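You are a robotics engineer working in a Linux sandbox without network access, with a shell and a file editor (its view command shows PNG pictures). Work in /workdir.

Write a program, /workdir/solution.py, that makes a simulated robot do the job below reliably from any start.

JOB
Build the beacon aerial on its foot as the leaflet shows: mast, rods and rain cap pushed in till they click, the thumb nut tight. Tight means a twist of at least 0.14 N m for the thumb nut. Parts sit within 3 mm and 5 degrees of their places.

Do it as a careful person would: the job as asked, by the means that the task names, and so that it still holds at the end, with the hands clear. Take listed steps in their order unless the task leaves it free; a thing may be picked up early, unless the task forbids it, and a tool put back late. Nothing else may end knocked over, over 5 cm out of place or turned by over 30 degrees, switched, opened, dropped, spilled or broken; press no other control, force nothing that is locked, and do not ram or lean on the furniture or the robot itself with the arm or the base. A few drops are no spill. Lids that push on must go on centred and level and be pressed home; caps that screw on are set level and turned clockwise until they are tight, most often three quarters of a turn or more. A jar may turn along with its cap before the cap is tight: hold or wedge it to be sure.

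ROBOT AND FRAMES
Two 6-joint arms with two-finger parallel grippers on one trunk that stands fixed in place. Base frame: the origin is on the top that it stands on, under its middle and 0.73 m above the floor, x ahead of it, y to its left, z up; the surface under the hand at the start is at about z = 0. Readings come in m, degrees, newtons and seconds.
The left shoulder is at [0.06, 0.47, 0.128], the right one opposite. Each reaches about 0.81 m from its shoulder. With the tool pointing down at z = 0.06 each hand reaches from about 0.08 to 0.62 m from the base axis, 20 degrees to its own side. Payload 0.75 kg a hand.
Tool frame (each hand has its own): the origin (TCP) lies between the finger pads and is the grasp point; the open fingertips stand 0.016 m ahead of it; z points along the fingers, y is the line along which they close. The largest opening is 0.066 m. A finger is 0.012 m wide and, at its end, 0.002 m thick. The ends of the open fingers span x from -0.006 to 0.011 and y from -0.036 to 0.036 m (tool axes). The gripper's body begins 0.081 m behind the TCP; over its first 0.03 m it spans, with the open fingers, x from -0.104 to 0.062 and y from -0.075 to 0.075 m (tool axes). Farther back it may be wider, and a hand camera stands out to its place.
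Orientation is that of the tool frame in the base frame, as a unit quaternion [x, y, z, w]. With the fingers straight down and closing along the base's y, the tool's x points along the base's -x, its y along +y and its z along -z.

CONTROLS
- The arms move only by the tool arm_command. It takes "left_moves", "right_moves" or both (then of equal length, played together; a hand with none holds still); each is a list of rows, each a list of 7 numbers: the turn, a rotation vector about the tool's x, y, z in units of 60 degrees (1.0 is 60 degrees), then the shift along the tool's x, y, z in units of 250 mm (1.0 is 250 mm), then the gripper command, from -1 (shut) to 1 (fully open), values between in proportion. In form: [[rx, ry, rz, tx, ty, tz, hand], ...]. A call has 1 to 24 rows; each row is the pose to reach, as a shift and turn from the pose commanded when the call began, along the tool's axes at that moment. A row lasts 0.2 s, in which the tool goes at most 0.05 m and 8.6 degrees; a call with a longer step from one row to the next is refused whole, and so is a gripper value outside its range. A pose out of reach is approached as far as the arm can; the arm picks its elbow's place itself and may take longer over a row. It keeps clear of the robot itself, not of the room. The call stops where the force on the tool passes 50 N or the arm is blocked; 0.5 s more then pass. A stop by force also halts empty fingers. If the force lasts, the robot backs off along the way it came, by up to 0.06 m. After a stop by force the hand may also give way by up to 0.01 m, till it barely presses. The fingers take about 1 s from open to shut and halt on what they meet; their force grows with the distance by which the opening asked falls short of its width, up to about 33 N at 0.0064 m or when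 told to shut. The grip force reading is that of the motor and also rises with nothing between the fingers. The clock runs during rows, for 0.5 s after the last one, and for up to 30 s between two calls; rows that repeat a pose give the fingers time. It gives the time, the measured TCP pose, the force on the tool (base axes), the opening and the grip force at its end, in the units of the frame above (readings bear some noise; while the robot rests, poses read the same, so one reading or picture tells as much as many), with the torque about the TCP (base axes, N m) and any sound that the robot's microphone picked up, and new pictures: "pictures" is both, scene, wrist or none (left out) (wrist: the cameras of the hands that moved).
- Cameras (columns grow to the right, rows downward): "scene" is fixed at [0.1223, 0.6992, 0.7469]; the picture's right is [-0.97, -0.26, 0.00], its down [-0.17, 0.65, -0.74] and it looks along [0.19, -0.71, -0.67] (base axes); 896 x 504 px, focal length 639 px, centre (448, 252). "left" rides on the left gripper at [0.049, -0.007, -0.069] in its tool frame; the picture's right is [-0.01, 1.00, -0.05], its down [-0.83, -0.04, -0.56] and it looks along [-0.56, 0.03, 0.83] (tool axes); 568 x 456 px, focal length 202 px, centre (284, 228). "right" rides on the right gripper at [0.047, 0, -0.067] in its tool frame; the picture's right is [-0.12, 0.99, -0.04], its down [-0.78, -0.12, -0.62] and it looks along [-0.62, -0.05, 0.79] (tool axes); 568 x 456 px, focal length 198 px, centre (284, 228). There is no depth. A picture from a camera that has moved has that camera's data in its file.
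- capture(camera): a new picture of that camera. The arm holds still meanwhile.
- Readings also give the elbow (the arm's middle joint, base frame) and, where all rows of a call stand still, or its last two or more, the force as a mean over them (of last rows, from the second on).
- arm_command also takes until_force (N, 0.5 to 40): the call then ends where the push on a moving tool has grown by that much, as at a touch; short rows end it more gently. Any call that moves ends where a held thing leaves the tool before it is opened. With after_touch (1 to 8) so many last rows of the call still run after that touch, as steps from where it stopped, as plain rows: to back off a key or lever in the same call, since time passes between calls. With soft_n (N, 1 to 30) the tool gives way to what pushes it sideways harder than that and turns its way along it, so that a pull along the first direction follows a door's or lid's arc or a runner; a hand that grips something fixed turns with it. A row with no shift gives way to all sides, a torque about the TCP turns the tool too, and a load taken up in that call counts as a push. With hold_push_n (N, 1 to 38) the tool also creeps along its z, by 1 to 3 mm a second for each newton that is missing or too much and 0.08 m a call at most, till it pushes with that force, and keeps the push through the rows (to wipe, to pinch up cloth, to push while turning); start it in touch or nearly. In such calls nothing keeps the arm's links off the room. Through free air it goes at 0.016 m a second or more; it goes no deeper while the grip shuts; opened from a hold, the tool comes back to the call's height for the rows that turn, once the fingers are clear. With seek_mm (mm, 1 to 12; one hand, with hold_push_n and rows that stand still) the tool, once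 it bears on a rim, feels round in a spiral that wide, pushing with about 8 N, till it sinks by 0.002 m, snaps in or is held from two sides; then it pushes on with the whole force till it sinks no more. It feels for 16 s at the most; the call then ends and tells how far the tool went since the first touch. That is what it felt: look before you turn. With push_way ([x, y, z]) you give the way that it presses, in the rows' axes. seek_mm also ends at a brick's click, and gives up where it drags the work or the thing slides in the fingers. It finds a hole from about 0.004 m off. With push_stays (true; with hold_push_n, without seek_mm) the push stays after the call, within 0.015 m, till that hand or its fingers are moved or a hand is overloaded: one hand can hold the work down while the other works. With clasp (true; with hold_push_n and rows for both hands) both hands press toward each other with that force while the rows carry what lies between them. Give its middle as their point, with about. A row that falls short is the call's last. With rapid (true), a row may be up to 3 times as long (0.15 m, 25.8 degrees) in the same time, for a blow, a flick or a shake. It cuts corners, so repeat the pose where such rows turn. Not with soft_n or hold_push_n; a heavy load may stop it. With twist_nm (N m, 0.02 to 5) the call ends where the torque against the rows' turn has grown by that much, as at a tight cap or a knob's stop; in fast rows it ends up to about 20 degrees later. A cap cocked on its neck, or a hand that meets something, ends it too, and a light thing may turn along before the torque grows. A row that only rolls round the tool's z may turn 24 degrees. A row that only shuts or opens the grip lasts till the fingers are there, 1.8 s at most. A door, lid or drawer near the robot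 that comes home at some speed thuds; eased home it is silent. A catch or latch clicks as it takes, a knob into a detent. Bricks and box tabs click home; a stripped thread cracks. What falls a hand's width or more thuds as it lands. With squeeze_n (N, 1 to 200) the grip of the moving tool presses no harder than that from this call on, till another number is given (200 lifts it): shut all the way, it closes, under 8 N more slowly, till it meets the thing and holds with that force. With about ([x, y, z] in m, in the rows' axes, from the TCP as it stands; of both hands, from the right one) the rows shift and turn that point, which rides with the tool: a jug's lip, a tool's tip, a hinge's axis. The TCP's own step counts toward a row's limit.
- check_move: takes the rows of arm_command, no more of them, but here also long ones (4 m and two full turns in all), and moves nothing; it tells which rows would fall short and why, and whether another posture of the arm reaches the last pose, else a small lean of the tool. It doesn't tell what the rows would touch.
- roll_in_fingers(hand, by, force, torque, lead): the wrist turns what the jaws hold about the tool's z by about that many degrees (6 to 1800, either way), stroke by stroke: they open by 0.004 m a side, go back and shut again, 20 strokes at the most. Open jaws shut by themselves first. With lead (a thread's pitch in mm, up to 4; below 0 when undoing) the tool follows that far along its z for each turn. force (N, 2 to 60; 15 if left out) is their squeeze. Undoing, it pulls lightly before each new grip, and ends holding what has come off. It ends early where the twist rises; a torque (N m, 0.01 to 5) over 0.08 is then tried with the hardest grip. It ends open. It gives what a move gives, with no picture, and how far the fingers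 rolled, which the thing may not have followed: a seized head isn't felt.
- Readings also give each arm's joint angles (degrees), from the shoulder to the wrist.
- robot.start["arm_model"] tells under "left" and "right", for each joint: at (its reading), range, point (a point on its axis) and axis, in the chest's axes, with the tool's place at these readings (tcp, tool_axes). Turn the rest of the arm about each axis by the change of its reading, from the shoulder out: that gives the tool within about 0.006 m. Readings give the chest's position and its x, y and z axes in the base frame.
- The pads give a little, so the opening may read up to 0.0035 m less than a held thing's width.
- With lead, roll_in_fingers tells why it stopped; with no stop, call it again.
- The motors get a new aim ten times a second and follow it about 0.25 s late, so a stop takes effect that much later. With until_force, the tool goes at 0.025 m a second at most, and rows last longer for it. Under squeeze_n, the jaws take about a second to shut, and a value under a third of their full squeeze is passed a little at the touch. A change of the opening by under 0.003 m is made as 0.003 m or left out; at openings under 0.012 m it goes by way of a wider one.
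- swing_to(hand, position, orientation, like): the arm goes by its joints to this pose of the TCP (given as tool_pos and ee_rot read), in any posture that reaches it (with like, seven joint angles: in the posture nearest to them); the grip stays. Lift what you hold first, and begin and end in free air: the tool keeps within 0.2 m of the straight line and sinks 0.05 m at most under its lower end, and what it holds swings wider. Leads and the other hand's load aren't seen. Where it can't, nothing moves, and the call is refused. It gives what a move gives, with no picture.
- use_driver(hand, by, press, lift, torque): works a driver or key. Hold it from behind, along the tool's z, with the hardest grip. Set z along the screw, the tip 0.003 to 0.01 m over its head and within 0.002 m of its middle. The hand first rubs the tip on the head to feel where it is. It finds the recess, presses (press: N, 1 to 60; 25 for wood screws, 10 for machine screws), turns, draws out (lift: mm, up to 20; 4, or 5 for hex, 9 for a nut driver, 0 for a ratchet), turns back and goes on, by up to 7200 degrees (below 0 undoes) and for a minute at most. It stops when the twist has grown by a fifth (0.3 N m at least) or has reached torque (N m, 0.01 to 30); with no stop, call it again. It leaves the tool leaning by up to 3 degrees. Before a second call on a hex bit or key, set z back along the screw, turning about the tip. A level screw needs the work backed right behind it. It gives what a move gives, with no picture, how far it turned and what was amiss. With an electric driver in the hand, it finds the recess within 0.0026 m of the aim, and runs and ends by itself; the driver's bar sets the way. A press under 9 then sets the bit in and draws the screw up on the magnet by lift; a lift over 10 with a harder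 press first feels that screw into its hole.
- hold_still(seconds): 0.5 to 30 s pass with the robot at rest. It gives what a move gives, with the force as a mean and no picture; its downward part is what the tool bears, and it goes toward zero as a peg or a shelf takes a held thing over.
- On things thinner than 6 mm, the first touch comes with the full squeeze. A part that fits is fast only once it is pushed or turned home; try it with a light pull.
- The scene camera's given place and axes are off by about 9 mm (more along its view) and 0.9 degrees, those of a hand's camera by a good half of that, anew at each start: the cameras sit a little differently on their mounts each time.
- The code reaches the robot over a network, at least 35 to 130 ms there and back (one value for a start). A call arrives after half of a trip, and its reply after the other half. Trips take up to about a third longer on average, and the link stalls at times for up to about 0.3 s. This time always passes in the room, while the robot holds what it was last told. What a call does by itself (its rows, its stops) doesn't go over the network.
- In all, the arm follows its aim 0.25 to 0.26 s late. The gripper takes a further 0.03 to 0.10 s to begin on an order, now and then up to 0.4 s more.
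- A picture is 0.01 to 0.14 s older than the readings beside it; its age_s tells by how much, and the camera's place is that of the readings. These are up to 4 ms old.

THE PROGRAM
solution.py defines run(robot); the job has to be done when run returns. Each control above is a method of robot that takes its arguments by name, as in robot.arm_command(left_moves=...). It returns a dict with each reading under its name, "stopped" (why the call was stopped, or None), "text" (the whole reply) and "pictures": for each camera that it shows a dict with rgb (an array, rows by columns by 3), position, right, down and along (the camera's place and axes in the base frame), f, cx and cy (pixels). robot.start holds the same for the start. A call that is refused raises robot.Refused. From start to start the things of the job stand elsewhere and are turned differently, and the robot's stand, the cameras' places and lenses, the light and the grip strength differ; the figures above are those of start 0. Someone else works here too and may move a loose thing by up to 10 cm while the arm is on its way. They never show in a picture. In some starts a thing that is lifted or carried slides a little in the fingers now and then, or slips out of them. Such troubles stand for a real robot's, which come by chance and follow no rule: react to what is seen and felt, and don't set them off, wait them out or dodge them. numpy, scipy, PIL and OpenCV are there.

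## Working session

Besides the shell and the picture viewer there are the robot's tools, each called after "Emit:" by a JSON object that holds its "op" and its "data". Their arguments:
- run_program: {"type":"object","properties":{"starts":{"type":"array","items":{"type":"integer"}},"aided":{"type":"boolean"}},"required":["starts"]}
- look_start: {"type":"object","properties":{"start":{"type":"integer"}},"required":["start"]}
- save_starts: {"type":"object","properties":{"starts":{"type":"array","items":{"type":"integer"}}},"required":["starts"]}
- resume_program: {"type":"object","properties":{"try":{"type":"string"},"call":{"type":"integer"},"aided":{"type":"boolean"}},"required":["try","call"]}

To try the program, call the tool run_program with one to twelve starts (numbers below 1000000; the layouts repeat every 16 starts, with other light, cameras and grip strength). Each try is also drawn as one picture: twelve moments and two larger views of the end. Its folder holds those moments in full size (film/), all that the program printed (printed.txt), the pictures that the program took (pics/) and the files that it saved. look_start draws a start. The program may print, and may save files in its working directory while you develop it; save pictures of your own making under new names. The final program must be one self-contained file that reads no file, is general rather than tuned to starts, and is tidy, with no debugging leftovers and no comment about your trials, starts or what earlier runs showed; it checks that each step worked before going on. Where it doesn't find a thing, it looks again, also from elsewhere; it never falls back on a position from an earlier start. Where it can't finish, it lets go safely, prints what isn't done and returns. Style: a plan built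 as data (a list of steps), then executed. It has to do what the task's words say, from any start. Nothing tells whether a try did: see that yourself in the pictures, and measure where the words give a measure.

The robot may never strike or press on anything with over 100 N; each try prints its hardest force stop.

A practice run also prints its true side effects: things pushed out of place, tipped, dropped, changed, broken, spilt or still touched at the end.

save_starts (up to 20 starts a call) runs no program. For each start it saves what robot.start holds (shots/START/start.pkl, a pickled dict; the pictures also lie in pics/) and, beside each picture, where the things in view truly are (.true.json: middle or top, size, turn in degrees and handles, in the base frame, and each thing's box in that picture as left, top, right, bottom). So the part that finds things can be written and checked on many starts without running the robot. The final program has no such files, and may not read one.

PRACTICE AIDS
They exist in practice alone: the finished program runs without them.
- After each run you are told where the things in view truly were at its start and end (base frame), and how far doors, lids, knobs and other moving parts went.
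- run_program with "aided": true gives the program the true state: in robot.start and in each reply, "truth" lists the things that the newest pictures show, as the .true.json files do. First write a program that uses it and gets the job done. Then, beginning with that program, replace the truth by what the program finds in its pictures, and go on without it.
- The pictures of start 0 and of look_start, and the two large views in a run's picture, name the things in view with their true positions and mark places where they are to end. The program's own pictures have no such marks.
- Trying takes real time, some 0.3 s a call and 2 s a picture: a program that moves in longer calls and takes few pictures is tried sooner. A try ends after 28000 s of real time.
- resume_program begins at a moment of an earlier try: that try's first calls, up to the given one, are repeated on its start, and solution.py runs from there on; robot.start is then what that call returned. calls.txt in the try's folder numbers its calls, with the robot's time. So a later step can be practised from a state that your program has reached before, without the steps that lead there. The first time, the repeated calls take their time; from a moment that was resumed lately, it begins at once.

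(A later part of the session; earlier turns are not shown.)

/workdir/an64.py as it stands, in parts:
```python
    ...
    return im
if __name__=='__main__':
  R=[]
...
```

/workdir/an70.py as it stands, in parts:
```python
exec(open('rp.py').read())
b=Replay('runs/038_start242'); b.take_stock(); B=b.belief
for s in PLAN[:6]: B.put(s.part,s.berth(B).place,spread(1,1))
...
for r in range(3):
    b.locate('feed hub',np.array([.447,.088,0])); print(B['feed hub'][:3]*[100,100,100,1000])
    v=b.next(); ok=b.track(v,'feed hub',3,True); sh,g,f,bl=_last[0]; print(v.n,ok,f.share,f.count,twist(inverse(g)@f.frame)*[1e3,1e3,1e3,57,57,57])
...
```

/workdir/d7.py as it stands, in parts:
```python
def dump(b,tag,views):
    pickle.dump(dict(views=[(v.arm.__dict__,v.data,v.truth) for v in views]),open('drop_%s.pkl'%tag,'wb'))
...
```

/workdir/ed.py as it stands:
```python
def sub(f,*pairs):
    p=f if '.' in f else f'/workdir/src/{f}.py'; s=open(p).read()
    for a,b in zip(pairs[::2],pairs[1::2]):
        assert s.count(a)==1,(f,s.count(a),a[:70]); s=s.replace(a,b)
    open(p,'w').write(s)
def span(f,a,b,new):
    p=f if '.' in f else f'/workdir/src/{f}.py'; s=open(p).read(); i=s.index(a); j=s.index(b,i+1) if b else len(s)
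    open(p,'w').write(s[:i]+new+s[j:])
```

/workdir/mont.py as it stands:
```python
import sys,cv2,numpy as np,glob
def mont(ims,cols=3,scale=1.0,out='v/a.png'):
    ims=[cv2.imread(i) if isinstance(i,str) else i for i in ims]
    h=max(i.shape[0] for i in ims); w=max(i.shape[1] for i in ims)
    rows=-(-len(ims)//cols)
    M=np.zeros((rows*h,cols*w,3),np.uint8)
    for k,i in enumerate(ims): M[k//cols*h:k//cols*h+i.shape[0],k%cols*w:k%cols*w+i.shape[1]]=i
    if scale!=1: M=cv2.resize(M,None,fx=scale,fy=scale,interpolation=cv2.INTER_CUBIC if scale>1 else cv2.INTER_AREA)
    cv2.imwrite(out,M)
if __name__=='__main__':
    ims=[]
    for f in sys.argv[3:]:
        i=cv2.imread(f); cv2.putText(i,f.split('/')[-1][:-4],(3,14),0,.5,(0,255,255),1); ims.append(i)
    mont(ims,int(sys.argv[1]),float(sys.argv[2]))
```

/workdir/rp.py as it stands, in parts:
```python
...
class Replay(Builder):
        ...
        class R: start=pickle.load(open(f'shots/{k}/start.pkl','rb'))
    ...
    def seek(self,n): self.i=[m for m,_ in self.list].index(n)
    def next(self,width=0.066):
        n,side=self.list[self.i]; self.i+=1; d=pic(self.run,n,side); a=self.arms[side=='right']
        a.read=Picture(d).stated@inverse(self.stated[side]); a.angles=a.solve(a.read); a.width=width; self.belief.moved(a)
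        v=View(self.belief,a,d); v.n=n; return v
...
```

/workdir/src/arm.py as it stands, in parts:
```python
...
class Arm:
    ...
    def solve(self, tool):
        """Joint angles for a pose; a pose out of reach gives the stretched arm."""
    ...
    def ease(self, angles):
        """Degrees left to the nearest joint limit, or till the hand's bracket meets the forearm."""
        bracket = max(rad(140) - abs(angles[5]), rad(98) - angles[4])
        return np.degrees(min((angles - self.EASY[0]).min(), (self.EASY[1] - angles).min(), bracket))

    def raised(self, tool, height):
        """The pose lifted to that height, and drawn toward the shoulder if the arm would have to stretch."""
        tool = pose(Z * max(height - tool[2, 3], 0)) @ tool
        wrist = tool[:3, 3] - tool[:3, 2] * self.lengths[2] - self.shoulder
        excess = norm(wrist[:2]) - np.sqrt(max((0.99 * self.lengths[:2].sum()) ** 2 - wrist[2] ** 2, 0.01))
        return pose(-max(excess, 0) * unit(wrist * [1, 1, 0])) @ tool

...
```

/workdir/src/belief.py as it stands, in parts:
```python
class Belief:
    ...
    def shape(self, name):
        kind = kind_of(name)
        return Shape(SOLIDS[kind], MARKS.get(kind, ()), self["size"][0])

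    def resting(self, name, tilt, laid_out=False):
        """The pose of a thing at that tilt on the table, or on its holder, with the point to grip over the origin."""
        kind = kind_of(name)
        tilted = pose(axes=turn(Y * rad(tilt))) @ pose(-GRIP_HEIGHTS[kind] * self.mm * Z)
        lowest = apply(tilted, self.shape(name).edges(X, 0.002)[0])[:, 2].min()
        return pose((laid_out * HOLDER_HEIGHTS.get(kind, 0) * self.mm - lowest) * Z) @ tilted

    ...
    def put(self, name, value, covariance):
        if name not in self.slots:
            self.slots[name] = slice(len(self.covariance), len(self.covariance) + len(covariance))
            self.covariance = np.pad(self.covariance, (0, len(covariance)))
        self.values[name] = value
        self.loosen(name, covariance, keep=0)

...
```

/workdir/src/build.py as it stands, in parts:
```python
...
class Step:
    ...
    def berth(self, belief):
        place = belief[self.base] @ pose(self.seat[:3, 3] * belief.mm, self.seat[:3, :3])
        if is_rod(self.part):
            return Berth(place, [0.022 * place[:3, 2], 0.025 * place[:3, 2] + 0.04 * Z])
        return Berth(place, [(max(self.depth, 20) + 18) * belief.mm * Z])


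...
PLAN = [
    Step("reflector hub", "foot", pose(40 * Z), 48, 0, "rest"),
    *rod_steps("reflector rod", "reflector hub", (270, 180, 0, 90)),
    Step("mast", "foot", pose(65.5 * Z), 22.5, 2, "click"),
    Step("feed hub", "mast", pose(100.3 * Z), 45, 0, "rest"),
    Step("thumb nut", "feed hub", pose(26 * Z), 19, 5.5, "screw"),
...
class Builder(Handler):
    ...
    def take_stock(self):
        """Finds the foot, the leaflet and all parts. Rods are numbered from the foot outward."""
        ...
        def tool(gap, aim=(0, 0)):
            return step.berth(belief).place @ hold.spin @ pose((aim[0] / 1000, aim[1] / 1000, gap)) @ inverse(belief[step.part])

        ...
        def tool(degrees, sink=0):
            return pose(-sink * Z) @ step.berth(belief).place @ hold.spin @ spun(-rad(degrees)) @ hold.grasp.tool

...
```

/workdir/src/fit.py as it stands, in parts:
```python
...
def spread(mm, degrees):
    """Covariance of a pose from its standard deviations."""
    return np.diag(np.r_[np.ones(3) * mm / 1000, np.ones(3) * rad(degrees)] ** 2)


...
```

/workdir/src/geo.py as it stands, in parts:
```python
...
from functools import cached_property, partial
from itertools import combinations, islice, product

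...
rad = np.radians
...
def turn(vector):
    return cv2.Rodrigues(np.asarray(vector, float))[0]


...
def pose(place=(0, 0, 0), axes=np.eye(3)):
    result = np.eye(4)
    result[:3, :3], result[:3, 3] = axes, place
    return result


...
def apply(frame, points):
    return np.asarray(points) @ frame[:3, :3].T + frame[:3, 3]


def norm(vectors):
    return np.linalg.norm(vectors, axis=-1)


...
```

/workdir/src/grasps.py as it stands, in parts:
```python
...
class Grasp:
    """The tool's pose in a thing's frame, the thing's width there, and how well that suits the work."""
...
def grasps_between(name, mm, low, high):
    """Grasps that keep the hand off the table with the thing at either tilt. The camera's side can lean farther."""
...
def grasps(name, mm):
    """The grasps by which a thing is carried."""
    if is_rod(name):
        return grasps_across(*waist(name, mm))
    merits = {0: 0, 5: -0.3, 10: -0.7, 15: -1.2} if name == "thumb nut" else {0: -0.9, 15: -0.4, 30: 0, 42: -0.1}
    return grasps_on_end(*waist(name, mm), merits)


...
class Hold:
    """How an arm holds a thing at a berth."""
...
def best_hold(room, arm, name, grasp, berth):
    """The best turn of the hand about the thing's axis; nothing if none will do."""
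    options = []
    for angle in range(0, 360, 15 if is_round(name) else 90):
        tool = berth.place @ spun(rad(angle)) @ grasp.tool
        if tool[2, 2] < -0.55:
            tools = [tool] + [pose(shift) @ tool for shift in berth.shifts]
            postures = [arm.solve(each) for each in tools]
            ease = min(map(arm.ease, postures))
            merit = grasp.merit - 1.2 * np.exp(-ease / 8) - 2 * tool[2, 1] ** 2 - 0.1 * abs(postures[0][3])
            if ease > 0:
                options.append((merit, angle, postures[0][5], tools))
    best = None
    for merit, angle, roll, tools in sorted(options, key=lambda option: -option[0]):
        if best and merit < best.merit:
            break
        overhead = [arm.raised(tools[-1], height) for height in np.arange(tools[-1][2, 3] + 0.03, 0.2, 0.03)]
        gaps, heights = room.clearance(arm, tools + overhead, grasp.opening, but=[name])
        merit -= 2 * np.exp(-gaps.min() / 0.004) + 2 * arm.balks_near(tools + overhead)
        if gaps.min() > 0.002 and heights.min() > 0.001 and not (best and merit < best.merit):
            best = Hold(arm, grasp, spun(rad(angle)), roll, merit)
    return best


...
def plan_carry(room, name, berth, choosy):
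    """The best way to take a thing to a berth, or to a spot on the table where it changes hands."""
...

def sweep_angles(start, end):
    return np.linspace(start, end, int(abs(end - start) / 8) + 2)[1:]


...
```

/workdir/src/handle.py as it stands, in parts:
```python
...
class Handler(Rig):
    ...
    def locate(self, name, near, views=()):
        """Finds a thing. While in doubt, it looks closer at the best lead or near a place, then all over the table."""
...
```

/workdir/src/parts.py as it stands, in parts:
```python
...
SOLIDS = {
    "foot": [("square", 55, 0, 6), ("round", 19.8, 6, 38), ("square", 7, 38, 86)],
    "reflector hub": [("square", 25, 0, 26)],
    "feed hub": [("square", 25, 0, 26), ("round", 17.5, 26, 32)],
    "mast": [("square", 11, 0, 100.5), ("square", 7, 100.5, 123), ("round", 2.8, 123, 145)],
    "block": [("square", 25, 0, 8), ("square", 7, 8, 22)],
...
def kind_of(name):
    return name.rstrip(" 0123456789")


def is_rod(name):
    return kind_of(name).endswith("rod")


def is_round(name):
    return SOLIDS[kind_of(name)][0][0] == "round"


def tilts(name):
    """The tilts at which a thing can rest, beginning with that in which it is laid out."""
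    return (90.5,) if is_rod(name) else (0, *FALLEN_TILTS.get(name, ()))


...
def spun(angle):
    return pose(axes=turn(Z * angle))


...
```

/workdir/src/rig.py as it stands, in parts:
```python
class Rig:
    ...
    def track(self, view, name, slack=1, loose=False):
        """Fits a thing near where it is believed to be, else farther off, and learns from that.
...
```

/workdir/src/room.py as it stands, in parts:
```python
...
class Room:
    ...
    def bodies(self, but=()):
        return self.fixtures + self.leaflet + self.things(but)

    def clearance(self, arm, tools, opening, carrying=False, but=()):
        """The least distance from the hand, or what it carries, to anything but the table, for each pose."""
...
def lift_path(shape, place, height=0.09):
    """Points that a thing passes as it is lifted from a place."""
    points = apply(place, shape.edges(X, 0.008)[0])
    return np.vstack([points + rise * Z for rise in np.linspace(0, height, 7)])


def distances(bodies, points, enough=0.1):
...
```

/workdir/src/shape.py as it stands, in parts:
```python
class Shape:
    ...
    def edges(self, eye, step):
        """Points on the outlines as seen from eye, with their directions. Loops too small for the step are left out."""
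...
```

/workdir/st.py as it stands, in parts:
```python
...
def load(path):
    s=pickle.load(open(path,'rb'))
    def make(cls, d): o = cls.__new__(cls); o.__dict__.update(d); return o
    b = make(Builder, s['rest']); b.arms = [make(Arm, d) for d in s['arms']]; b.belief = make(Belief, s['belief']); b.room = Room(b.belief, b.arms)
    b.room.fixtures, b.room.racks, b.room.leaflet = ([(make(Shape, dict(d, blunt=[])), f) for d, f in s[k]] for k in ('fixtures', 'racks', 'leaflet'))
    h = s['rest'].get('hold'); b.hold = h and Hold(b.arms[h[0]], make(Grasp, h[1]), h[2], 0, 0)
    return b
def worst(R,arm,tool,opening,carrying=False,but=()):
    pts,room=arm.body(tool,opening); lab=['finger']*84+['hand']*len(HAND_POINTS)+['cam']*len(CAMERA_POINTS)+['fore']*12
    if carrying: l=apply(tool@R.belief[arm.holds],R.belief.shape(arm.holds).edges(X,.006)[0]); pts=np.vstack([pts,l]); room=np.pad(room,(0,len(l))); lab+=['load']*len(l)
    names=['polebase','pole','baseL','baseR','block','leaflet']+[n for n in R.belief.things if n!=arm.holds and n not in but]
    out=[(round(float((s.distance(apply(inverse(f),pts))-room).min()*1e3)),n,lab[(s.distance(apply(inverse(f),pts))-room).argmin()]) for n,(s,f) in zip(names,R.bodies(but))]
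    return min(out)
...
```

View /workdir/v/a.png

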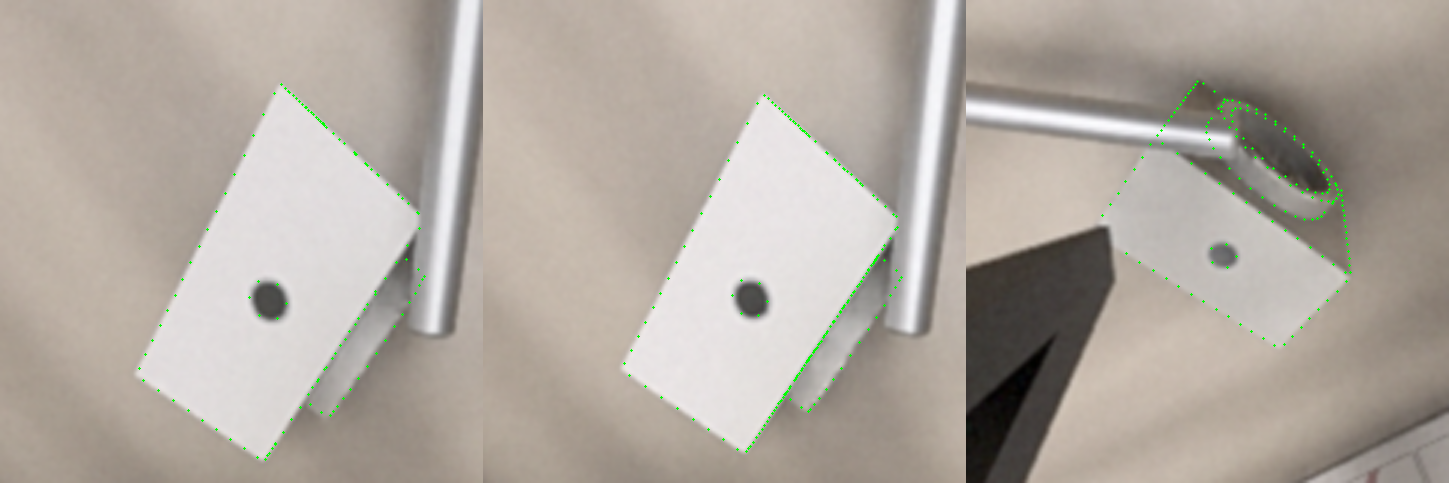

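```bash
cd /workdir && cat > an71.py <<'E'
exec(open('rp.py').read())
def note(*a): pass
b=Replay('runs/038_start242'); b.take_stock(); B=b.belief
for s in PLAN[:6]: B.put(s.part,s.berth(B).place,spread(1,1))
b.seek(395); b.locate('feed hub',np.array([.447,.088,0]))
plain = lambda bodies: [(s.__dict__, f) for s, f in bodies]
pickle.dump(dict(n=0,index=6,arms=[a.__dict__ for a in b.arms],belief=B.__dict__,fixtures=plain(b.room.fixtures),racks=plain(b.room.racks),leaflet=plain(b.room.leaflet),rest={}),open('s242.pkl','wb'))
name='feed hub'; R=b.room
print(plan_carry(R,name,PLAN[6].berth(B),True))
for g in grasps_between(name,B.mm,0,90)+grasps_between(name,B.mm,-60,240):
    for a in range(0,360,90):
        t=B[name]@spun(rad(a))@g.tool
        if t[2,2]<-.55: print(a,t[:3,2],t[:3,0],[(round(arm.ease(arm.solve(t))),worst(R,arm,t,g.opening,but=[name]),worst(R,arm,pose(.008*Z)@t,g.opening,but=[name])) for arm in b.arms])
E
python3 an71.py; rm -f v/a.png; ls runs/038_start259/pics/*.png | sed 's/.*\///' | tr '\n' ' ' | sed 's/\.png//g; s/_left/L/g; s/_right/R/g' | cut -c700-1800
```

```text
views [4, 6, 9, 11, 14, 16, 20, 23, 25, 28, 30, 33]
views [36, 38, 41]
views [395, 397, 399]
None
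0 [ 0.1 -0.6 -0.8] [ 0.2 -0.8  0.6] [(20, (-2, 'reflector rod 3', 'finger'), (1, 'reflector rod 3', 'finger')), (-16, (-35, 'mast', 'fore'), (-35, 'mast', 'fore'))]
0 [ 0.1 -0.6 -0.8] [ 0.2 -0.8  0.6] [(20, (1, 'reflector rod 3', 'finger'), (-2, 'reflector rod 3', 'finger')), (-16, (-35, 'mast', 'fore'), (-34, 'mast', 'fore'))]
0 [ 0.2 -0.6 -0.8] [ 0.2 -0.7  0.6] [(18, (0, 'reflector rod 3', 'finger'), (1, 'reflector rod 3', 'finger')), (-16, (-38, 'mast', 'fore'), (-35, 'mast', 'fore'))]
0 [ 0.2 -0.6 -0.8] [ 0.2 -0.7  0.6] [(18, (3, 'reflector rod 3', 'finger'), (-2, 'reflector rod 3', 'finger')), (-16, (-37, 'mast', 'fore'), (-33, 'mast', 'fore'))]
0 [ 0.2 -0.8 -0.6] [-0.1  0.6 -0.8] [(13, (3, 'reflector rod 3', 'finger'), (1, 'reflector rod 3', 'finger')), (-16, (-35, 'mast', 'fore'), (-34, 'mast', 'fore'))]
0 [ 0.2 -0.8 -0.6] [-0.1  0.6 -0.8] [(13, (6, 'reflector rod 3', 'finger'), (-1, 'reflector rod 3', 'finger')), (-16, (-34, 'mast', 'fore'), (-34, 'mast', 'fore'))]
0 [ 0.2 -0.7 -0.6] [-0.1  0.6 -0.8] [(18, (1, 'reflector rod 3', 'finger'), (1, 'reflector rod 3', 'finger')), (-16, (-36, 'mast', 'fore'), (-36, 'mast', 'fore'))]
0 [ 0.2 -0.7 -0.6] [-0.1  0.6 -0.8] [(18, (5, 'reflector rod 3', 'finger'), (-2, 'reflector rod 3', 'finger')), (-16, (-35, 'mast', 'fore'), (-35, 'mast', 'fore'))]
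0 [-0.1  0.5 -0.9] [ 0.2 -0.8 -0.5] [(-16, (-1, 'reflector rod 3', 'finger'), (1, 'reflector rod 3', 'finger')), (-16, (-1, 'reflector rod 3', 'finger'), (1, 'reflector rod 3', 'finger'))]
0 [-0.1  0.5 -0.9] [ 0.2 -0.8 -0.5] [(-16, (2, 'reflector rod 3', 'finger'), (-2, 'reflector rod 3', 'finger')), (-16, (2, 'reflector rod 3', 'finger'), (-2, 'reflector rod 3', 'finger'))]
0 [-0.1  0.3 -1. ] [ 0.2 -0.9 -0.3] [(-9, (-1, 'reflector rod 3', 'finger'), (2, 'reflector rod 3', 'finger')), (-16, (-1, 'reflector rod 3', 'finger'), (2, 'reflector rod 3', 'finger'))]
0 [-0.1  0.3 -1. ] [ 0.2 -0.9 -0.3] [(-12, (-1, 'reflector rod 3', 'finger'), (-1, 'reflector rod 3', 'finger')), (-16, (-1, 'reflector rod 3', 'finger'), (-1, 'reflector rod 3', 'finger'))]
0 [ 0.1 -0.5 -0.9] [-0.2  0.8 -0.5] [(26, (-1, 'reflector rod 3', 'finger'), (1, 'reflector rod 3', 'finger')), (-16, (-35, 'mast', 'fore'), (-34, 'mast', 'fore'))]
0 [ 0.1 -0.5 -0.9] [-0.2  0.8 -0.5] [(26, (2, 'reflector rod 3', 'finger'), (-3, 'reflector rod 3', 'finger')), (-16, (-35, 'mast', 'fore'), (-35, 'mast', 'fore'))]
0 [ 0.1 -0.3 -1. ] [-0.2  0.9 -0.3] [(29, (-1, 'reflector rod 3', 'finger'), (2, 'reflector rod 3', 'finger')), (-16, (-18, 'mast', 'fore'), (-18, 'mast', 'fore'))]
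0 [ 0.1 -0.3 -1. ] [-0.2  0.9 -0.3] [(30, (-1, 'reflector rod 3', 'finger'), (0, 'reflector rod 3', 'finger')), (-16, (-19, 'mast', 'fore'), (-15, 'mast', 'fore'))]
57L 759L 761L 778L 781R 783R 785R 787R 789R 791R 793R 795R 797R 800R 802R 804R 806R 808R 810R 812R 814R 816R 818R 820R 822R 824R 826R 828R 833R 835R 837R 839R 841R 843R 845R 847R 849R 851R 853R 855R 857R 859R 861R 864R 866R 868R 870R 872R 874R 876R 878R 880R 884R 886R 888R 890R 892R 894R 903R 905R 907R 911R 913R 915R 919R 943R 948L 950L 952L 958L 961L 963L 965L 979L 980L 994L 995L 
```

```bash
cd /workdir && rm -f v/a.png; P=runs/038_start259/pics; ls $P/*.png | sed 's/.*\///' | tr '\n' ' ' | sed 's/\.png//g; s/_left/L/g; s/_right/R/g' | cut -c1-700; python3 mont.py 3 0.8 $P/781_right.png $P/783_right.png $P/785_right.png $P/888_right.png $P/890_right.png $P/892_right.png $P/894_right.png $P/903_right.png $P/907_right.png
```

```text
000L 000R 000_scene 003L 006L 009L 011L 014L 016L 020R 023R 025R 028R 030R 033R 037L 040L 042L 047L 049L 061L 063L 065L 070L 075L 080L 083L 1010L 1011L 1032L 129L 133L 135L 137L 142L 144L 146L 149L 166L 168L 170L 173L 179L 183L 185L 187L 201L 205L 207L 209L 213L 215L 219L 221L 236L 238L 240L 242L 251L 255L 258L 261L 278L 284R 286R 290R 298R 302R 304R 306R 333R 335R 338R 340R 349R 351R 354R 358R 388R 392L 394L 396L 406L 409L 411L 414L 433L 436L 439L 441L 444L 453L 462L 471L 482L 491L 502L 511L 529L 532R 534R 536R 543R 547R 561L 563L 565L 572L 575L 578L 580L 596L 599R 601R 603R 609R 612R 614R 616R 630R 631R 646R 647R 661R 662R 680R 684R 686R 688R 696R 698R 700R 702R 723R 727L 729L 732L 753L 75
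```

View /workdir/v/a.png

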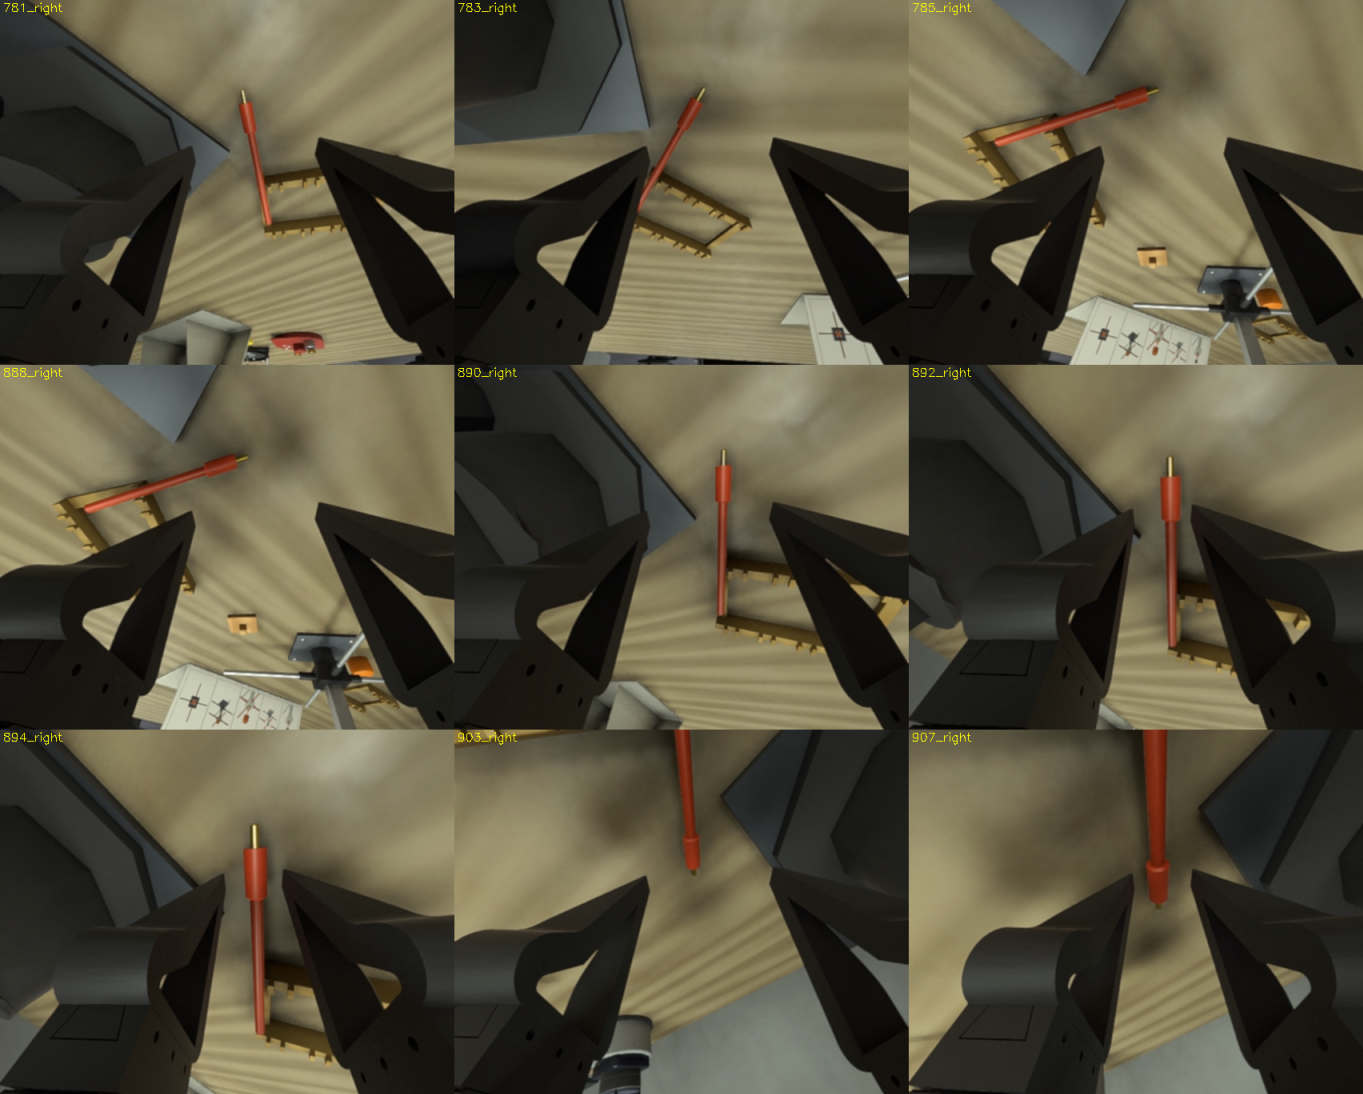

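```bash
cd /workdir && cat > an72.py <<'E'
exec(open('rp.py').read())
def note(*a): pass
b=Replay('runs/038_start259'); b.take_stock(); B=b.belief
name='dipole rod 4'; R=b.room
def show(full=True):
    print(B[name][:3,3]*1e3,B[name][:3,2]*100, apply(B[name],.031*Z)*1e3,B['size']*100)
    c=plan_carry(R,name,PLAN[11].berth(B),True); print(c and (c.merit,c.spot is None))
    if not full: return
    for g in grasps(name,B.mm):
        ts=[B[name]@spun(rad(a))@g.tool for a in range(0,360,15)]; ts=sorted((t for t in ts if t[2,2]<-.55),key=lambda t:abs(t[2,1]))[:3]
        arm=b.arms[1]
        print(ts[0][:3,0],[(round(t[2,1],2),round(min(arm.ease(arm.solve(pose(z*Z)@t)) for z in (0,.055))),worst(R,arm,t,g.opening,but=[name]),round(1e3*R.clearance(arm,[t],g.opening)[1][0],1)) for t in ts])
for s in PLAN[:11]: B.put(s.part,s.berth(B).place,spread(1,1))
show()
b.seek(781); 
for i in range(4): b.locate(name,B[name][:3,3]); show(False)
b.seek(890)
for w in (.066,.031,.031):
    v=b.next(w); print(b.track(v,name,1,True)); show(False); print(B.tool(v.arm)[:3]*[100,100,100,1000],np.degrees(v.arm.angles))
E
python3 an72.py; sed -n 893,904p runs/038_start259/calls.txt
```

```text
views [3, 6, 9, 11, 14, 16, 20, 23, 25, 28, 30, 33]
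views [37, 40, 42]
[ 140.9 -309.8    4. ] [ 79.7 -57.8  17.8] [ 165.6 -327.7    9.5] [92.4]
(np.float64(-1.1010872084220522), True)
[-0.8  0.6 -0.3] [(np.float64(0.0), 18, (-8, 'baseR', 'hand'), np.float64(-0.6)), (np.float64(-0.25), 26, (12, 'baseR', 'hand'), np.float64(-4.6)), (np.float64(0.26), 9, (-30, 'baseR', 'hand'), np.float64(-4.7))]
[-0.8  0.6 -0.3] [(np.float64(0.0), 19, (-6, 'baseR', 'hand'), np.float64(3.6)), (np.float64(-0.25), 27, (13, 'baseR', 'hand'), np.float64(-0.5)), (np.float64(0.26), 9, (-26, 'baseR', 'hand'), np.float64(-0.6))]
[-0.8  0.6 -0.1] [(np.float64(0.0), 17, (-6, 'baseR', 'hand'), np.float64(0.2)), (np.float64(-0.25), 26, (12, 'baseR', 'hand'), np.float64(-3.8)), (np.float64(0.26), 7, (-28, 'baseR', 'hand'), np.float64(-3.9))]
[-0.8  0.6 -0.1] [(np.float64(0.0), 17, (-1, 'baseR', 'hand'), np.float64(4.7)), (np.float64(-0.25), 27, (15, 'baseR', 'hand'), np.float64(0.5)), (np.float64(0.26), 7, (-24, 'baseR', 'hand'), np.float64(0.4))]
[-0.8  0.6  0.1] [(np.float64(0.0), 17, (-5, 'baseR', 'hand'), np.float64(0.7)), (np.float64(-0.25), 26, (12, 'baseR', 'hand'), np.float64(-3.2)), (np.float64(0.26), 7, (-25, 'baseR', 'hand'), np.float64(-3.3))]
[-0.8  0.6  0.1] [(np.float64(0.0), 17, (-2, 'baseR', 'hand'), np.float64(5.2)), (np.float64(-0.25), 27, (16, 'baseR', 'hand'), np.float64(1.1)), (np.float64(0.26), 8, (-22, 'baseR', 'hand'), np.float64(1.0))]
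[-0.8  0.6  0.3] [(np.float64(0.0), 18, (-9, 'baseR', 'hand'), np.float64(0.3)), (np.float64(-0.25), 26, (9, 'baseR', 'hand'), np.float64(-3.7)), (np.float64(0.26), 10, (-27, 'baseR', 'hand'), np.float64(-3.7))]
[-0.8  0.6  0.3] [(np.float64(0.0), 18, (-7, 'baseR', 'hand'), np.float64(4.6)), (np.float64(-0.25), 27, (10, 'baseR', 'hand'), np.float64(0.5)), (np.float64(0.26), 10, (-23, 'baseR', 'hand'), np.float64(0.4))]
[ 0.8 -0.6  0.3] [(np.float64(-0.0), 18, (-8, 'baseR', 'hand'), np.float64(0.3)), (np.float64(0.25), 28, (11, 'baseR', 'hand'), np.float64(-3.7)), (np.float64(-0.26), 9, (-29, 'baseR', 'hand'), np.float64(-3.8))]
[ 0.8 -0.6  0.3] [(np.float64(-0.0), 19, (-7, 'baseR', 'hand'), np.float64(4.5)), (np.float64(0.25), 28, (14, 'baseR', 'hand'), np.float64(0.4)), (np.float64(-0.26), 9, (-27, 'baseR', 'hand'), np.float64(0.3))]
[ 0.8 -0.6  0.1] [(np.float64(-0.0), 17, (-8, 'baseR', 'hand'), np.float64(0.6)), (np.float64(0.25), 27, (11, 'baseR', 'hand'), np.float64(-3.4)), (np.float64(-0.26), 7, (-28, 'baseR', 'hand'), np.float64(-3.5))]
[ 0.8 -0.6  0.1] [(np.float64(-0.0), 17, (-3, 'baseR', 'hand'), np.float64(5.0)), (np.float64(0.25), 27, (15, 'baseR', 'hand'), np.float64(0.9)), (np.float64(-0.26), 8, (-25, 'baseR', 'hand'), np.float64(0.8))]
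[ 0.8 -0.6 -0.1] [(np.float64(-0.0), 17, (-4, 'baseR', 'hand'), np.float64(0.5)), (np.float64(0.25), 26, (13, 'baseR', 'hand'), np.float64(-3.4)), (np.float64(-0.26), 7, (-26, 'baseR', 'hand'), np.float64(-3.5))]
[ 0.8 -0.6 -0.1] [(np.float64(-0.0), 17, (0, 'baseR', 'hand'), np.float64(5.0)), (np.float64(0.25), 27, (17, 'baseR', 'hand'), np.float64(0.9)), (np.float64(-0.26), 8, (-21, 'baseR', 'hand'), np.float64(0.8))]
[ 0.8 -0.6 -0.3] [(np.float64(-0.0), 18, (-8, 'baseR', 'hand'), np.float64(-0.5)), (np.float64(0.25), 26, (10, 'baseR', 'hand'), np.float64(-4.4)), (np.float64(-0.26), 9, (-28, 'baseR', 'hand'), np.float64(-4.5))]
[ 0.8 -0.6 -0.3] [(np.float64(-0.0), 18, (-7, 'baseR', 'hand'), np.float64(3.8)), (np.float64(0.25), 27, (11, 'baseR', 'hand'), np.float64(-0.3)), (np.float64(-0.26), 10, (-24, 'baseR', 'hand'), np.float64(-0.3))]
views [781, 783, 785]
[ 140.2 -308.4    6.6] [ 83.5 -55.   -1.8] [ 166.1 -325.4    6. ] [92.4]
None
views [787, 789, 791]
[ 140.4 -308.     5.2] [ 81.9 -57.1   6.3] [ 165.8 -325.7    7.2] [92.3]
None
views [793, 795, 797]
[ 140.3 -308.3    5.4] [ 82.3 -56.6   4.8] [ 165.8 -325.9    6.9] [92.3]
None
views [800, 802, 804]
[ 140.2 -308.5    5.9] [ 83.1 -55.7   0. ] [ 165.9 -325.8    5.9] [92.3]
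None
True
[ 140.6 -307.2    3.5] [ 81.4 -57.7   6.4] [ 165.9 -325.1    5.5] [92.2]
None
[[ -78.    58.1  -23.4  169.4]
 [  61.7   77.7  -12.7 -323.7]
 [  10.8  -24.3  -96.4   79.3]] [ 46.5 -15.4 139.3   6.8  71.6  83. ]
True
[ 141.2 -307.1    2.6] [ 80.9 -58.1   9.1] [ 166.3 -325.1    5.4] [92.2]
None
[[ -77.3   59.5  -22.   168.4]
 [  62.9   76.4  -14.2 -322.9]
 [   8.3  -24.8  -96.5   43.8]] [ 47.8 -10.1 142.6   6.2  63.   85. ]
True
[ 141.8 -306.9    2. ] [ 80.6 -58.2  10.8] [ 166.8 -325.     5.4] [92.2]
None
[[ -77.2   59.8  -21.7  169.9]
 [  63.1   76.1  -14.9 -324. ]
 [   7.6  -25.2  -96.5   21.9]] [ 47.9  -6.3 144.1   6.   57.9  85.2]
893 1410.8 s arm_command
894 1412.0 s arm_command
895 1413.2 s arm_command
896 1415.3 s arm_command
897 1417.3 s arm_command
898 1418.1 s arm_command
899 1423.5 s arm_command
900 1424.8 s arm_command
901 1425.6 s arm_command
902 1427.0 s arm_command
903 1427.8 s arm_command
904 1429.0 s arm_command
```

```bash
cd /workdir && nproc && cat > mc.py <<'E'
# how often is there no plan for a dropped part?
exec(open('st.py').read())
from multiprocessing import Pool
import collections,os
cv2.setNumThreads(1)
RUNS=sorted(d for d in glob.glob('runs/03[457]_*') if os.path.exists(d+'/state12.pkl'))
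def case(seed):
    r=np.random.default_rng(seed); run=RUNS[r.integers(len(RUNS))]; i=[0,1,2,3,4,5,6,7,8,9,10,11,12,5,6,7,12][seed%17]
    b=load(f'{run}/state{i}.pkl'); B=b.belief; s=PLAN[i]; name=s.part
    for a in b.arms: a.balks=[]; a.__dict__.setdefault('ends',None)
    while True:
        tilt=tilts(name)[r.integers(len(tilts(name)))] if name!='mast' else 90
        p=B[name][:3,3]+r.uniform()*(B['foot']-B[name])[:3,3]+r.normal(0,.04,3)
        place=pose(p*[1,1,0])@spun(r.uniform(0,6.28))@B.resting(name,tilt)
        pts=apply(place,B.shape(name).edges(X,.003)[0])
        if distances(b.room.bodies([name]),pts).min()>0 and pts[:,0].min()>-.03: break
    B.put(name,place,spread(1,1)); return b,s,tilt
def one(seed):
    b,s,tilt=case(seed); t=time.time(); c=plan_carry(b.room,s.part,s.berth(b.belief),True); res='plan' if c else 'none'
    if not c and 'plan_shove' in globals():
        for k in range(3):
            sh=plan_shove(b.room,s.part)
            if not sh: break
            b.belief.put(s.part,pose(sh.shift)@b.belief[s.part],spread(1,1))
            if plan_carry(b.room,s.part,s.berth(b.belief),True): res='shove%d'%(k+1); break
    return seed,kind_of(s.part),tilt,res,time.time()-t
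if __name__=='__main__':
    seeds=eval(sys.argv[1])
    with Pool(int(os.cpu_count())) as p: R=p.map(one,seeds,1)
    C=collections.defaultdict(collections.Counter)
    for _,k,t,res,_ in R: C[k,t][res]+=1
    for k in sorted(C): print(k,dict(C[k]))
    print('none',[s for s,_,_,res,_ in R if res=='none'],'time',np.mean([r[4] for r in R]),max(r[4] for r in R))
E
time OMP_NUM_THREADS=1 OPENBLAS_NUM_THREADS=1 timeout 560 python3 mc.py "range(340)"
```

```text
2
('dipole rod', 90.5) {'none': 22, 'plan': 58}
('feed hub', 0) {'plan': 12, 'none': 1}
('feed hub', 90) {'none': 3, 'plan': 8}
('feed hub', 180) {'plan': 16}
('mast', 90) {'plan': 25, 'none': 15}
('rain cap', 0) {'none': 4, 'plan': 6}
('rain cap', 90) {'none': 5, 'plan': 7}
('rain cap', 180) {'plan': 16, 'none': 2}
('reflector hub', 0) {'plan': 5}
('reflector hub', 90) {'plan': 7}
('reflector hub', 180) {'plan': 8}
('reflector rod', 90.5) {'plan': 77, 'none': 3}
('thumb nut', 0) {'plan': 5}
('thumb nut', 52) {'plan': 10, 'none': 3}
('thumb nut', 90) {'none': 4, 'plan': 6}
('thumb nut', 180) {'plan': 6, 'none': 6}
none [8, 13, 15, 16, 20, 22, 25, 29, 41, 43, 44, 48, 49, 50, 59, 62, 66, 76, 78, 90, 100, 105, 107, 110, 112, 115, 117, 131, 134, 141, 145, 148, 161, 165, 168, 173, 182, 185, 192, 194, 195, 201, 212, 213, 226, 231, 234, 237, 246, 247, 248, 251, 266, 268, 270, 277, 280, 282, 294, 313, 318, 319, 320, 321, 322, 335, 336, 337] time 2.173321717626908 92.00712585449219
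real	6m12.513s
user	12m10.397s
sys	0m0.195s
```

```bash
cd /workdir && cat > mcp.py <<'E'
import sys
a=sys.argv; __name__='x'; exec(open('mc.py').read())
from mont import mont
def draw(seed,extra=None):
    b,s,tilt=case(seed); im=np.full((220,220,3),255,np.uint8); c=b.belief['foot'][:3,3]
    px=lambda P:[tuple(np.rint(110-(p-c)[[1,0]]*380).astype(int).tolist()) for p in P]
    for sh,f in b.room.bodies([s.part]):
        for q in px(apply(f,sh.edges(X,.003)[0])): cv2.circle(im,q,0,(120,120,120))
    for q in px(apply(b.belief[s.part],b.belief.shape(s.part).edges(X,.002)[0])): cv2.circle(im,q,0,(0,0,255))
    cv2.putText(im,f'{seed} {s.part} {tilt}',(2,12),0,.4,(255,0,0),1); cv2.rectangle(im,(0,0),(219,219),(0,0,0))
    return im
mont([draw(s) for s in eval(a[1])],7)
E
rm -f v/a.png; python3 mcp.py "[8, 13, 15, 16, 20, 22, 25, 29, 41, 43, 44, 48, 49, 50, 59, 62, 66, 76, 78, 90, 100, 105, 107, 110, 112, 115, 117, 131, 134, 141, 145, 148, 161, 165, 168]"
```

```text
(no output)
```

View /workdir/v/a.png

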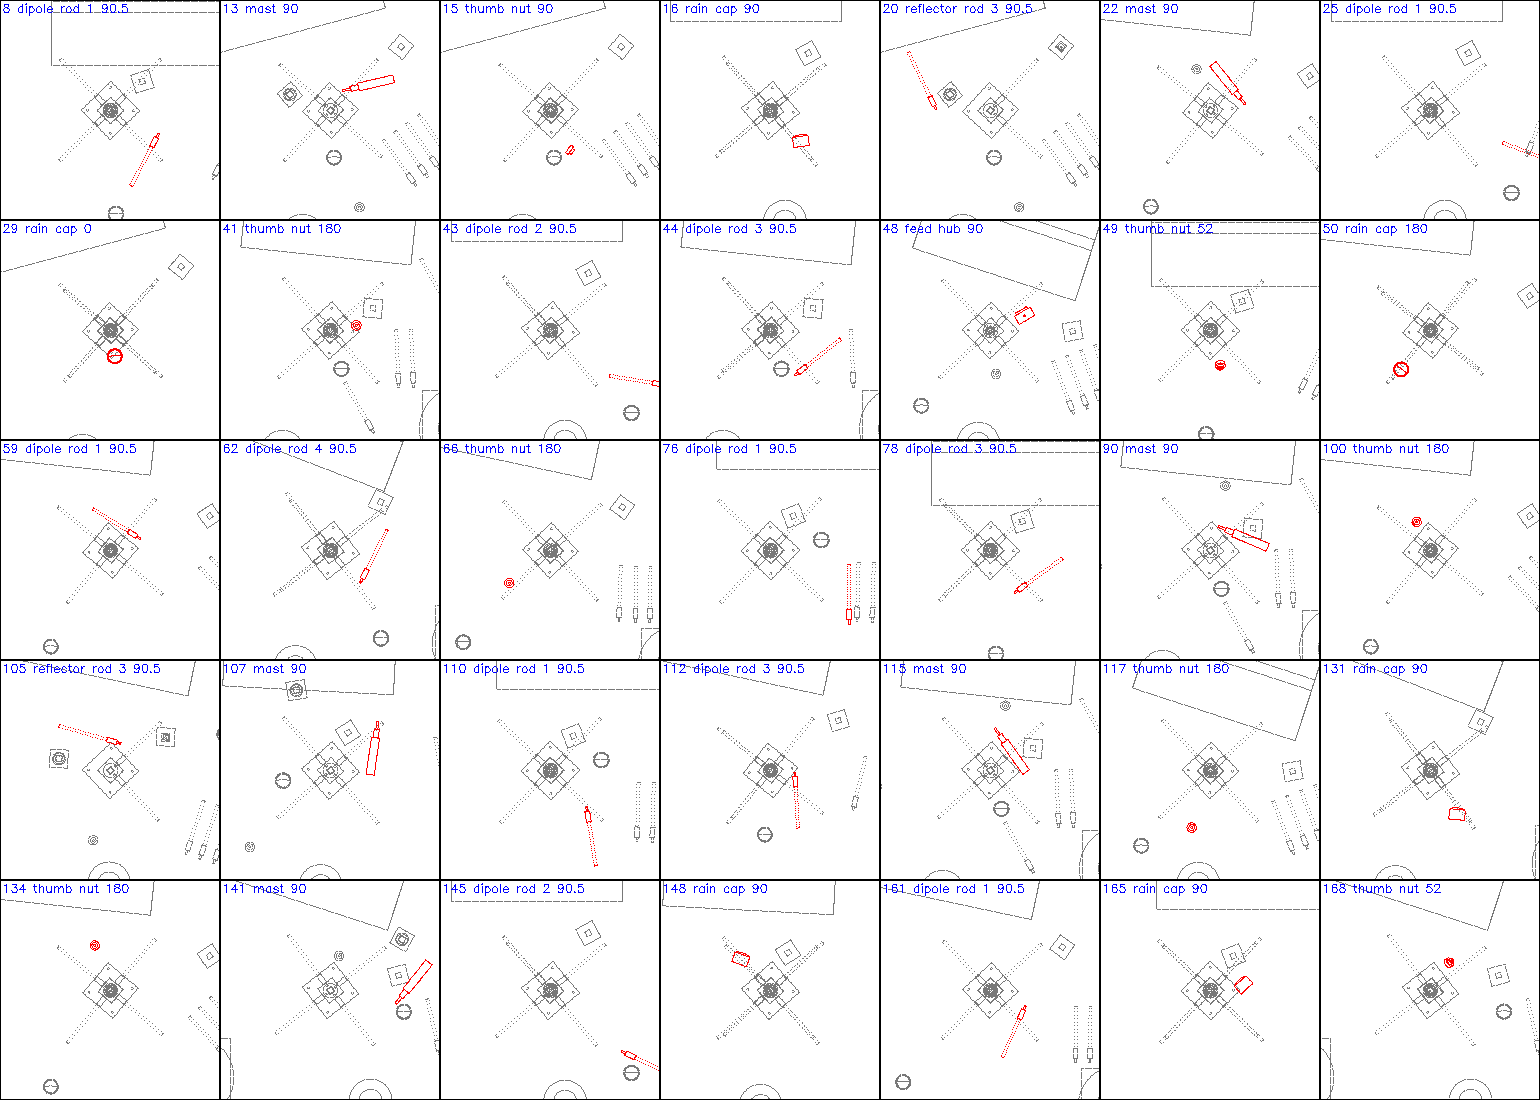

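```bash
cd /workdir && python3 - <<'E'
from ed import *
sub('grasps','''    for angle in range(0, 360, 15 if is_round(name) else 90):
        tool = berth.place''','''    for angle in np.arange(0, 360, 7.5 if is_rod(name) else 15 if is_round(name) else 90):
        tool = berth.place''',
'''def sweep_angles(start, end):''','''def pinches(name, mm):
    """Grasps of a thing's bulkiest solid, anywhere along it and at any lean."""
    _, half, low, high = max(SOLIDS[kind_of(name)], key=lambda solid: solid[1] ** 2 * (solid[3] - solid[2]))
    heights = np.linspace(low, high, 2 * min(int((high - low) / 8), 5) + 1)[1::2]
    return [Grasp(pose(height * mm * Z, turn(Y * rad(lean))) @ spun(rad(flip)) @ pose((-0.004, 0, -0.014)), 2 * half * mm, 0)
            for height, lean, flip in product(heights, range(0, 360, 15), (0, 180))]


def way_down(arm, tool):
    """Poses through which a hand comes down to a pose, the last stretch along its fingers."""
    tools = [tool @ pose(-back * Z) for back in np.linspace(0, 0.055, 6)]
    return tools + [arm.raised(tools[-1], height) for height in np.arange(tools[-1][2, 3] + 0.02, 0.22, 0.025)]


def leeway(room, name, hold, tools):
    """The least distance of the hand from other things at these poses; nothing if the arm cannot take them."""
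    if min(hold.arm.ease(hold.arm.solve(tool)) for tool in tools) < 0:
        return 0
    gaps, heights = room.clearance(hold.arm, tools, hold.grasp.opening, but=[name])
    return min(gaps.min(), 0.012) * (heights.min() > 0.001)


def level_shifts(room, name):
    """For each heading, the shift along the table that leaves a thing most in the open, after the room that it gains."""
    shape, place, bodies = room.belief.shape(name), room.belief[name], room.bodies([name])
    points, column = lift_path(shape, place, 0.003), lift_path(shape, place)

    def gaps(shift):
        return np.array([distances(each, points + shift, 0.004).min() for each in (bodies, room.racks)])

    def gain(shift):
        return distances(bodies, column + shift, 0.07).mean() - distances(bodies, column, 0.07).mean() - 0.03 * norm(shift)

    least = gaps(0) - 0.001
    for heading in rad(range(0, 360, 20)):
        shifts = np.outer(np.arange(0, 0.13, 0.01), spun(heading)[:3, 0])
        shift = max(takewhile(lambda each: (gaps(each) > least).all(), shifts), key=gain)
        if gain(shift) > 0 and (points + shift)[:, 0].min() > 0.02:
            yield gain(shift), shift


def plan_drag(room, name):
    """A hold on a thing that is hemmed in, and the shift by which to drag it out; nothing if there is none."""
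    place, shifts = room.belief[name], sorted(level_shifts(room, name), key=lambda option: -option[0])
    spins = [spun(rad(angle)) for angle in range(0, 180, 15 if is_round(name) else 90)]

    def tool(hold):
        return place @ hold.spin @ hold.grasp.tool

    options = [Hold(*each, 0, 0) for each in product(room.arms, pinches(name, room.belief.mm), spins)]
    options = [hold for hold in options if tool(hold)[2, 2] < -0.55 and abs(tool(hold)[2, 1]) < 0.6]
    for hold in options:
        if leeway(room, name, hold, [tool(hold)]) > 0.002:
            hold.merit = leeway(room, name, hold, way_down(hold.arm, tool(hold))) * (1 - tool(hold)[2, 2]) / 2
    options = sorted((hold for hold in options if hold.merit > 0.002), key=lambda hold: -hold.merit)
    for (_, shift), hold in product(shifts, options[:12]):
        tools = [pose(share * shift) @ tool(hold) for share in np.linspace(0, 1, 11)]
        if leeway(room, name, hold, tools + way_down(hold.arm, tools[-1])) > 0.002:
            return hold, shift
    return None


def sweep_angles(start, end):''')
sub('geo','islice, product','islice, product, takewhile')
sub('mc.py',"'plan_shove' in","'plan_drag' in","sh=plan_shove(b.room,s.part)","sh=plan_drag(b.room,s.part)","pose(sh.shift)","pose(sh[1])")
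E
echo "[8, 13, 15, 16, 20, 22, 25, 29, 41, 43, 44, 48, 49, 50, 59, 62, 66, 76, 78, 90, 100, 105, 107, 110, 112, 115, 117, 131, 134, 141, 145, 148, 161, 165, 168, 173, 182, 185, 192, 194, 195, 201, 212, 213, 226, 231, 234, 237, 246, 247, 248, 251, 266, 268, 270, 277, 280, 282, 294, 313, 318, 319, 320, 321, 322, 335, 336, 337]" > none1.txt
time OMP_NUM_THREADS=1 OPENBLAS_NUM_THREADS=1 timeout 560 python3 mc.py "$(cat none1.txt)[:35]"
```

```text
('dipole rod', 90.5) {'shove1': 9, 'none': 3}
('feed hub', 90) {'shove1': 1}
('mast', 90) {'shove1': 5, 'none': 1}
('rain cap', 0) {'shove1': 1}
('rain cap', 90) {'none': 2, 'shove1': 2}
('rain cap', 180) {'shove1': 1}
('reflector rod', 90.5) {'shove1': 2}
('thumb nut', 52) {'shove1': 1, 'none': 1}
('thumb nut', 90) {'none': 1}
('thumb nut', 180) {'none': 4, 'shove1': 1}
none [15, 16, 41, 59, 62, 76, 100, 117, 134, 141, 148, 168] time 7.629198394502912 69.90323162078857
real	2m21.666s
user	4m22.315s
sys	0m0.118s
```

```bash
cd /workdir && cat > mcd.py <<'E'
import sys
a=sys.argv; __name__='x'; exec(open('mc.py').read())
for seed in eval(a[1]):
    b,s,tilt=case(seed); room,name=b.room,s.part; place=b.belief[name]
    sh=sorted(level_shifts(room,name),key=lambda o:-o[0])
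    spins=[spun(rad(angle)) for angle in range(0,180,15 if is_round(name) else 90)]
    O=[(arm,g,place@sp@g.tool) for arm,g,sp in product(room.arms,pinches(name,b.belief.mm),spins)]
    O=[o for o in O if o[2][2,2]<-.55 and abs(o[2][2,1])<.6]; n0=len(O)
    O=[o for o in O if o[0].ease(o[0].solve(o[2]))>0]; n1=len(O)
    C=[room.clearance(o[0],[o[2]],o[1].opening,but=[name]) for o in O]
    n2=sum(c[1][0]>.001 for c in C); O=[o for o,c in zip(O,C) if c[1][0]>.001 and c[0][0]>.002]; n3=len(O)
    n4=sum(leeway(room,name,Hold(o[0],o[1],0,0,0),way_down(o[0],o[2]))>.002 for o in O)
    out=[]
    for k in range(3):
        d=plan_drag(room,name)
        if not d: break
        out.append(d[1][:2]*1e3); b.belief.put(name,pose(d[1])@b.belief[name],spread(1,1))
    print(seed,name,tilt,'shifts',len(sh),'opts',n0,n1,n2,n3,n4,out,b.belief[name][:2,3]*1e3)
E
time python3 mcd.py "[15, 16, 41, 59, 62, 76, 100, 117, 134, 141, 148, 168]"
```

```text
15 thumb nut 90 shifts 7 opts 140 73 34 0 0 [] [ 219.6 -132.8]
16 rain cap 90 shifts 15 opts 420 339 282 9 0 [] [197.3 -43.7]
41 thumb nut 180 shifts 12 opts 336 151 45 0 0 [] [ 332.2 -193.6]
59 dipole rod 1 90.5 shifts 10 opts 700 263 30 6 0 [] [383.4 -85.9]
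62 dipole rod 4 90.5 shifts 10 opts 700 334 52 15 0 [] [ 221.  -170.5]
76 dipole rod 1 90.5 shifts 12 opts 700 307 52 0 0 [] [ 153.6 -213.6]
100 thumb nut 180 shifts 11 opts 336 144 22 2 0 [] [428.2  29.5]
117 thumb nut 180 shifts 7 opts 336 277 45 33 29 [array([-7.7, -6.4])] [139.9  10.8]
134 thumb nut 180 shifts 9 opts 336 88 0 0 0 [] [471.4  34.4]
141 mast 90 shifts 0 opts 140 94 79 39 36 [] [ 363.1 -153.9]
148 rain cap 90 shifts 13 opts 420 184 147 2 0 [] [372.7  56.9]
168 thumb nut 52 shifts 10 opts 208 55 27 2 0 [] [367.2  49.6]
real	0m23.703s
user	0m22.639s
sys	0m0.184s
```

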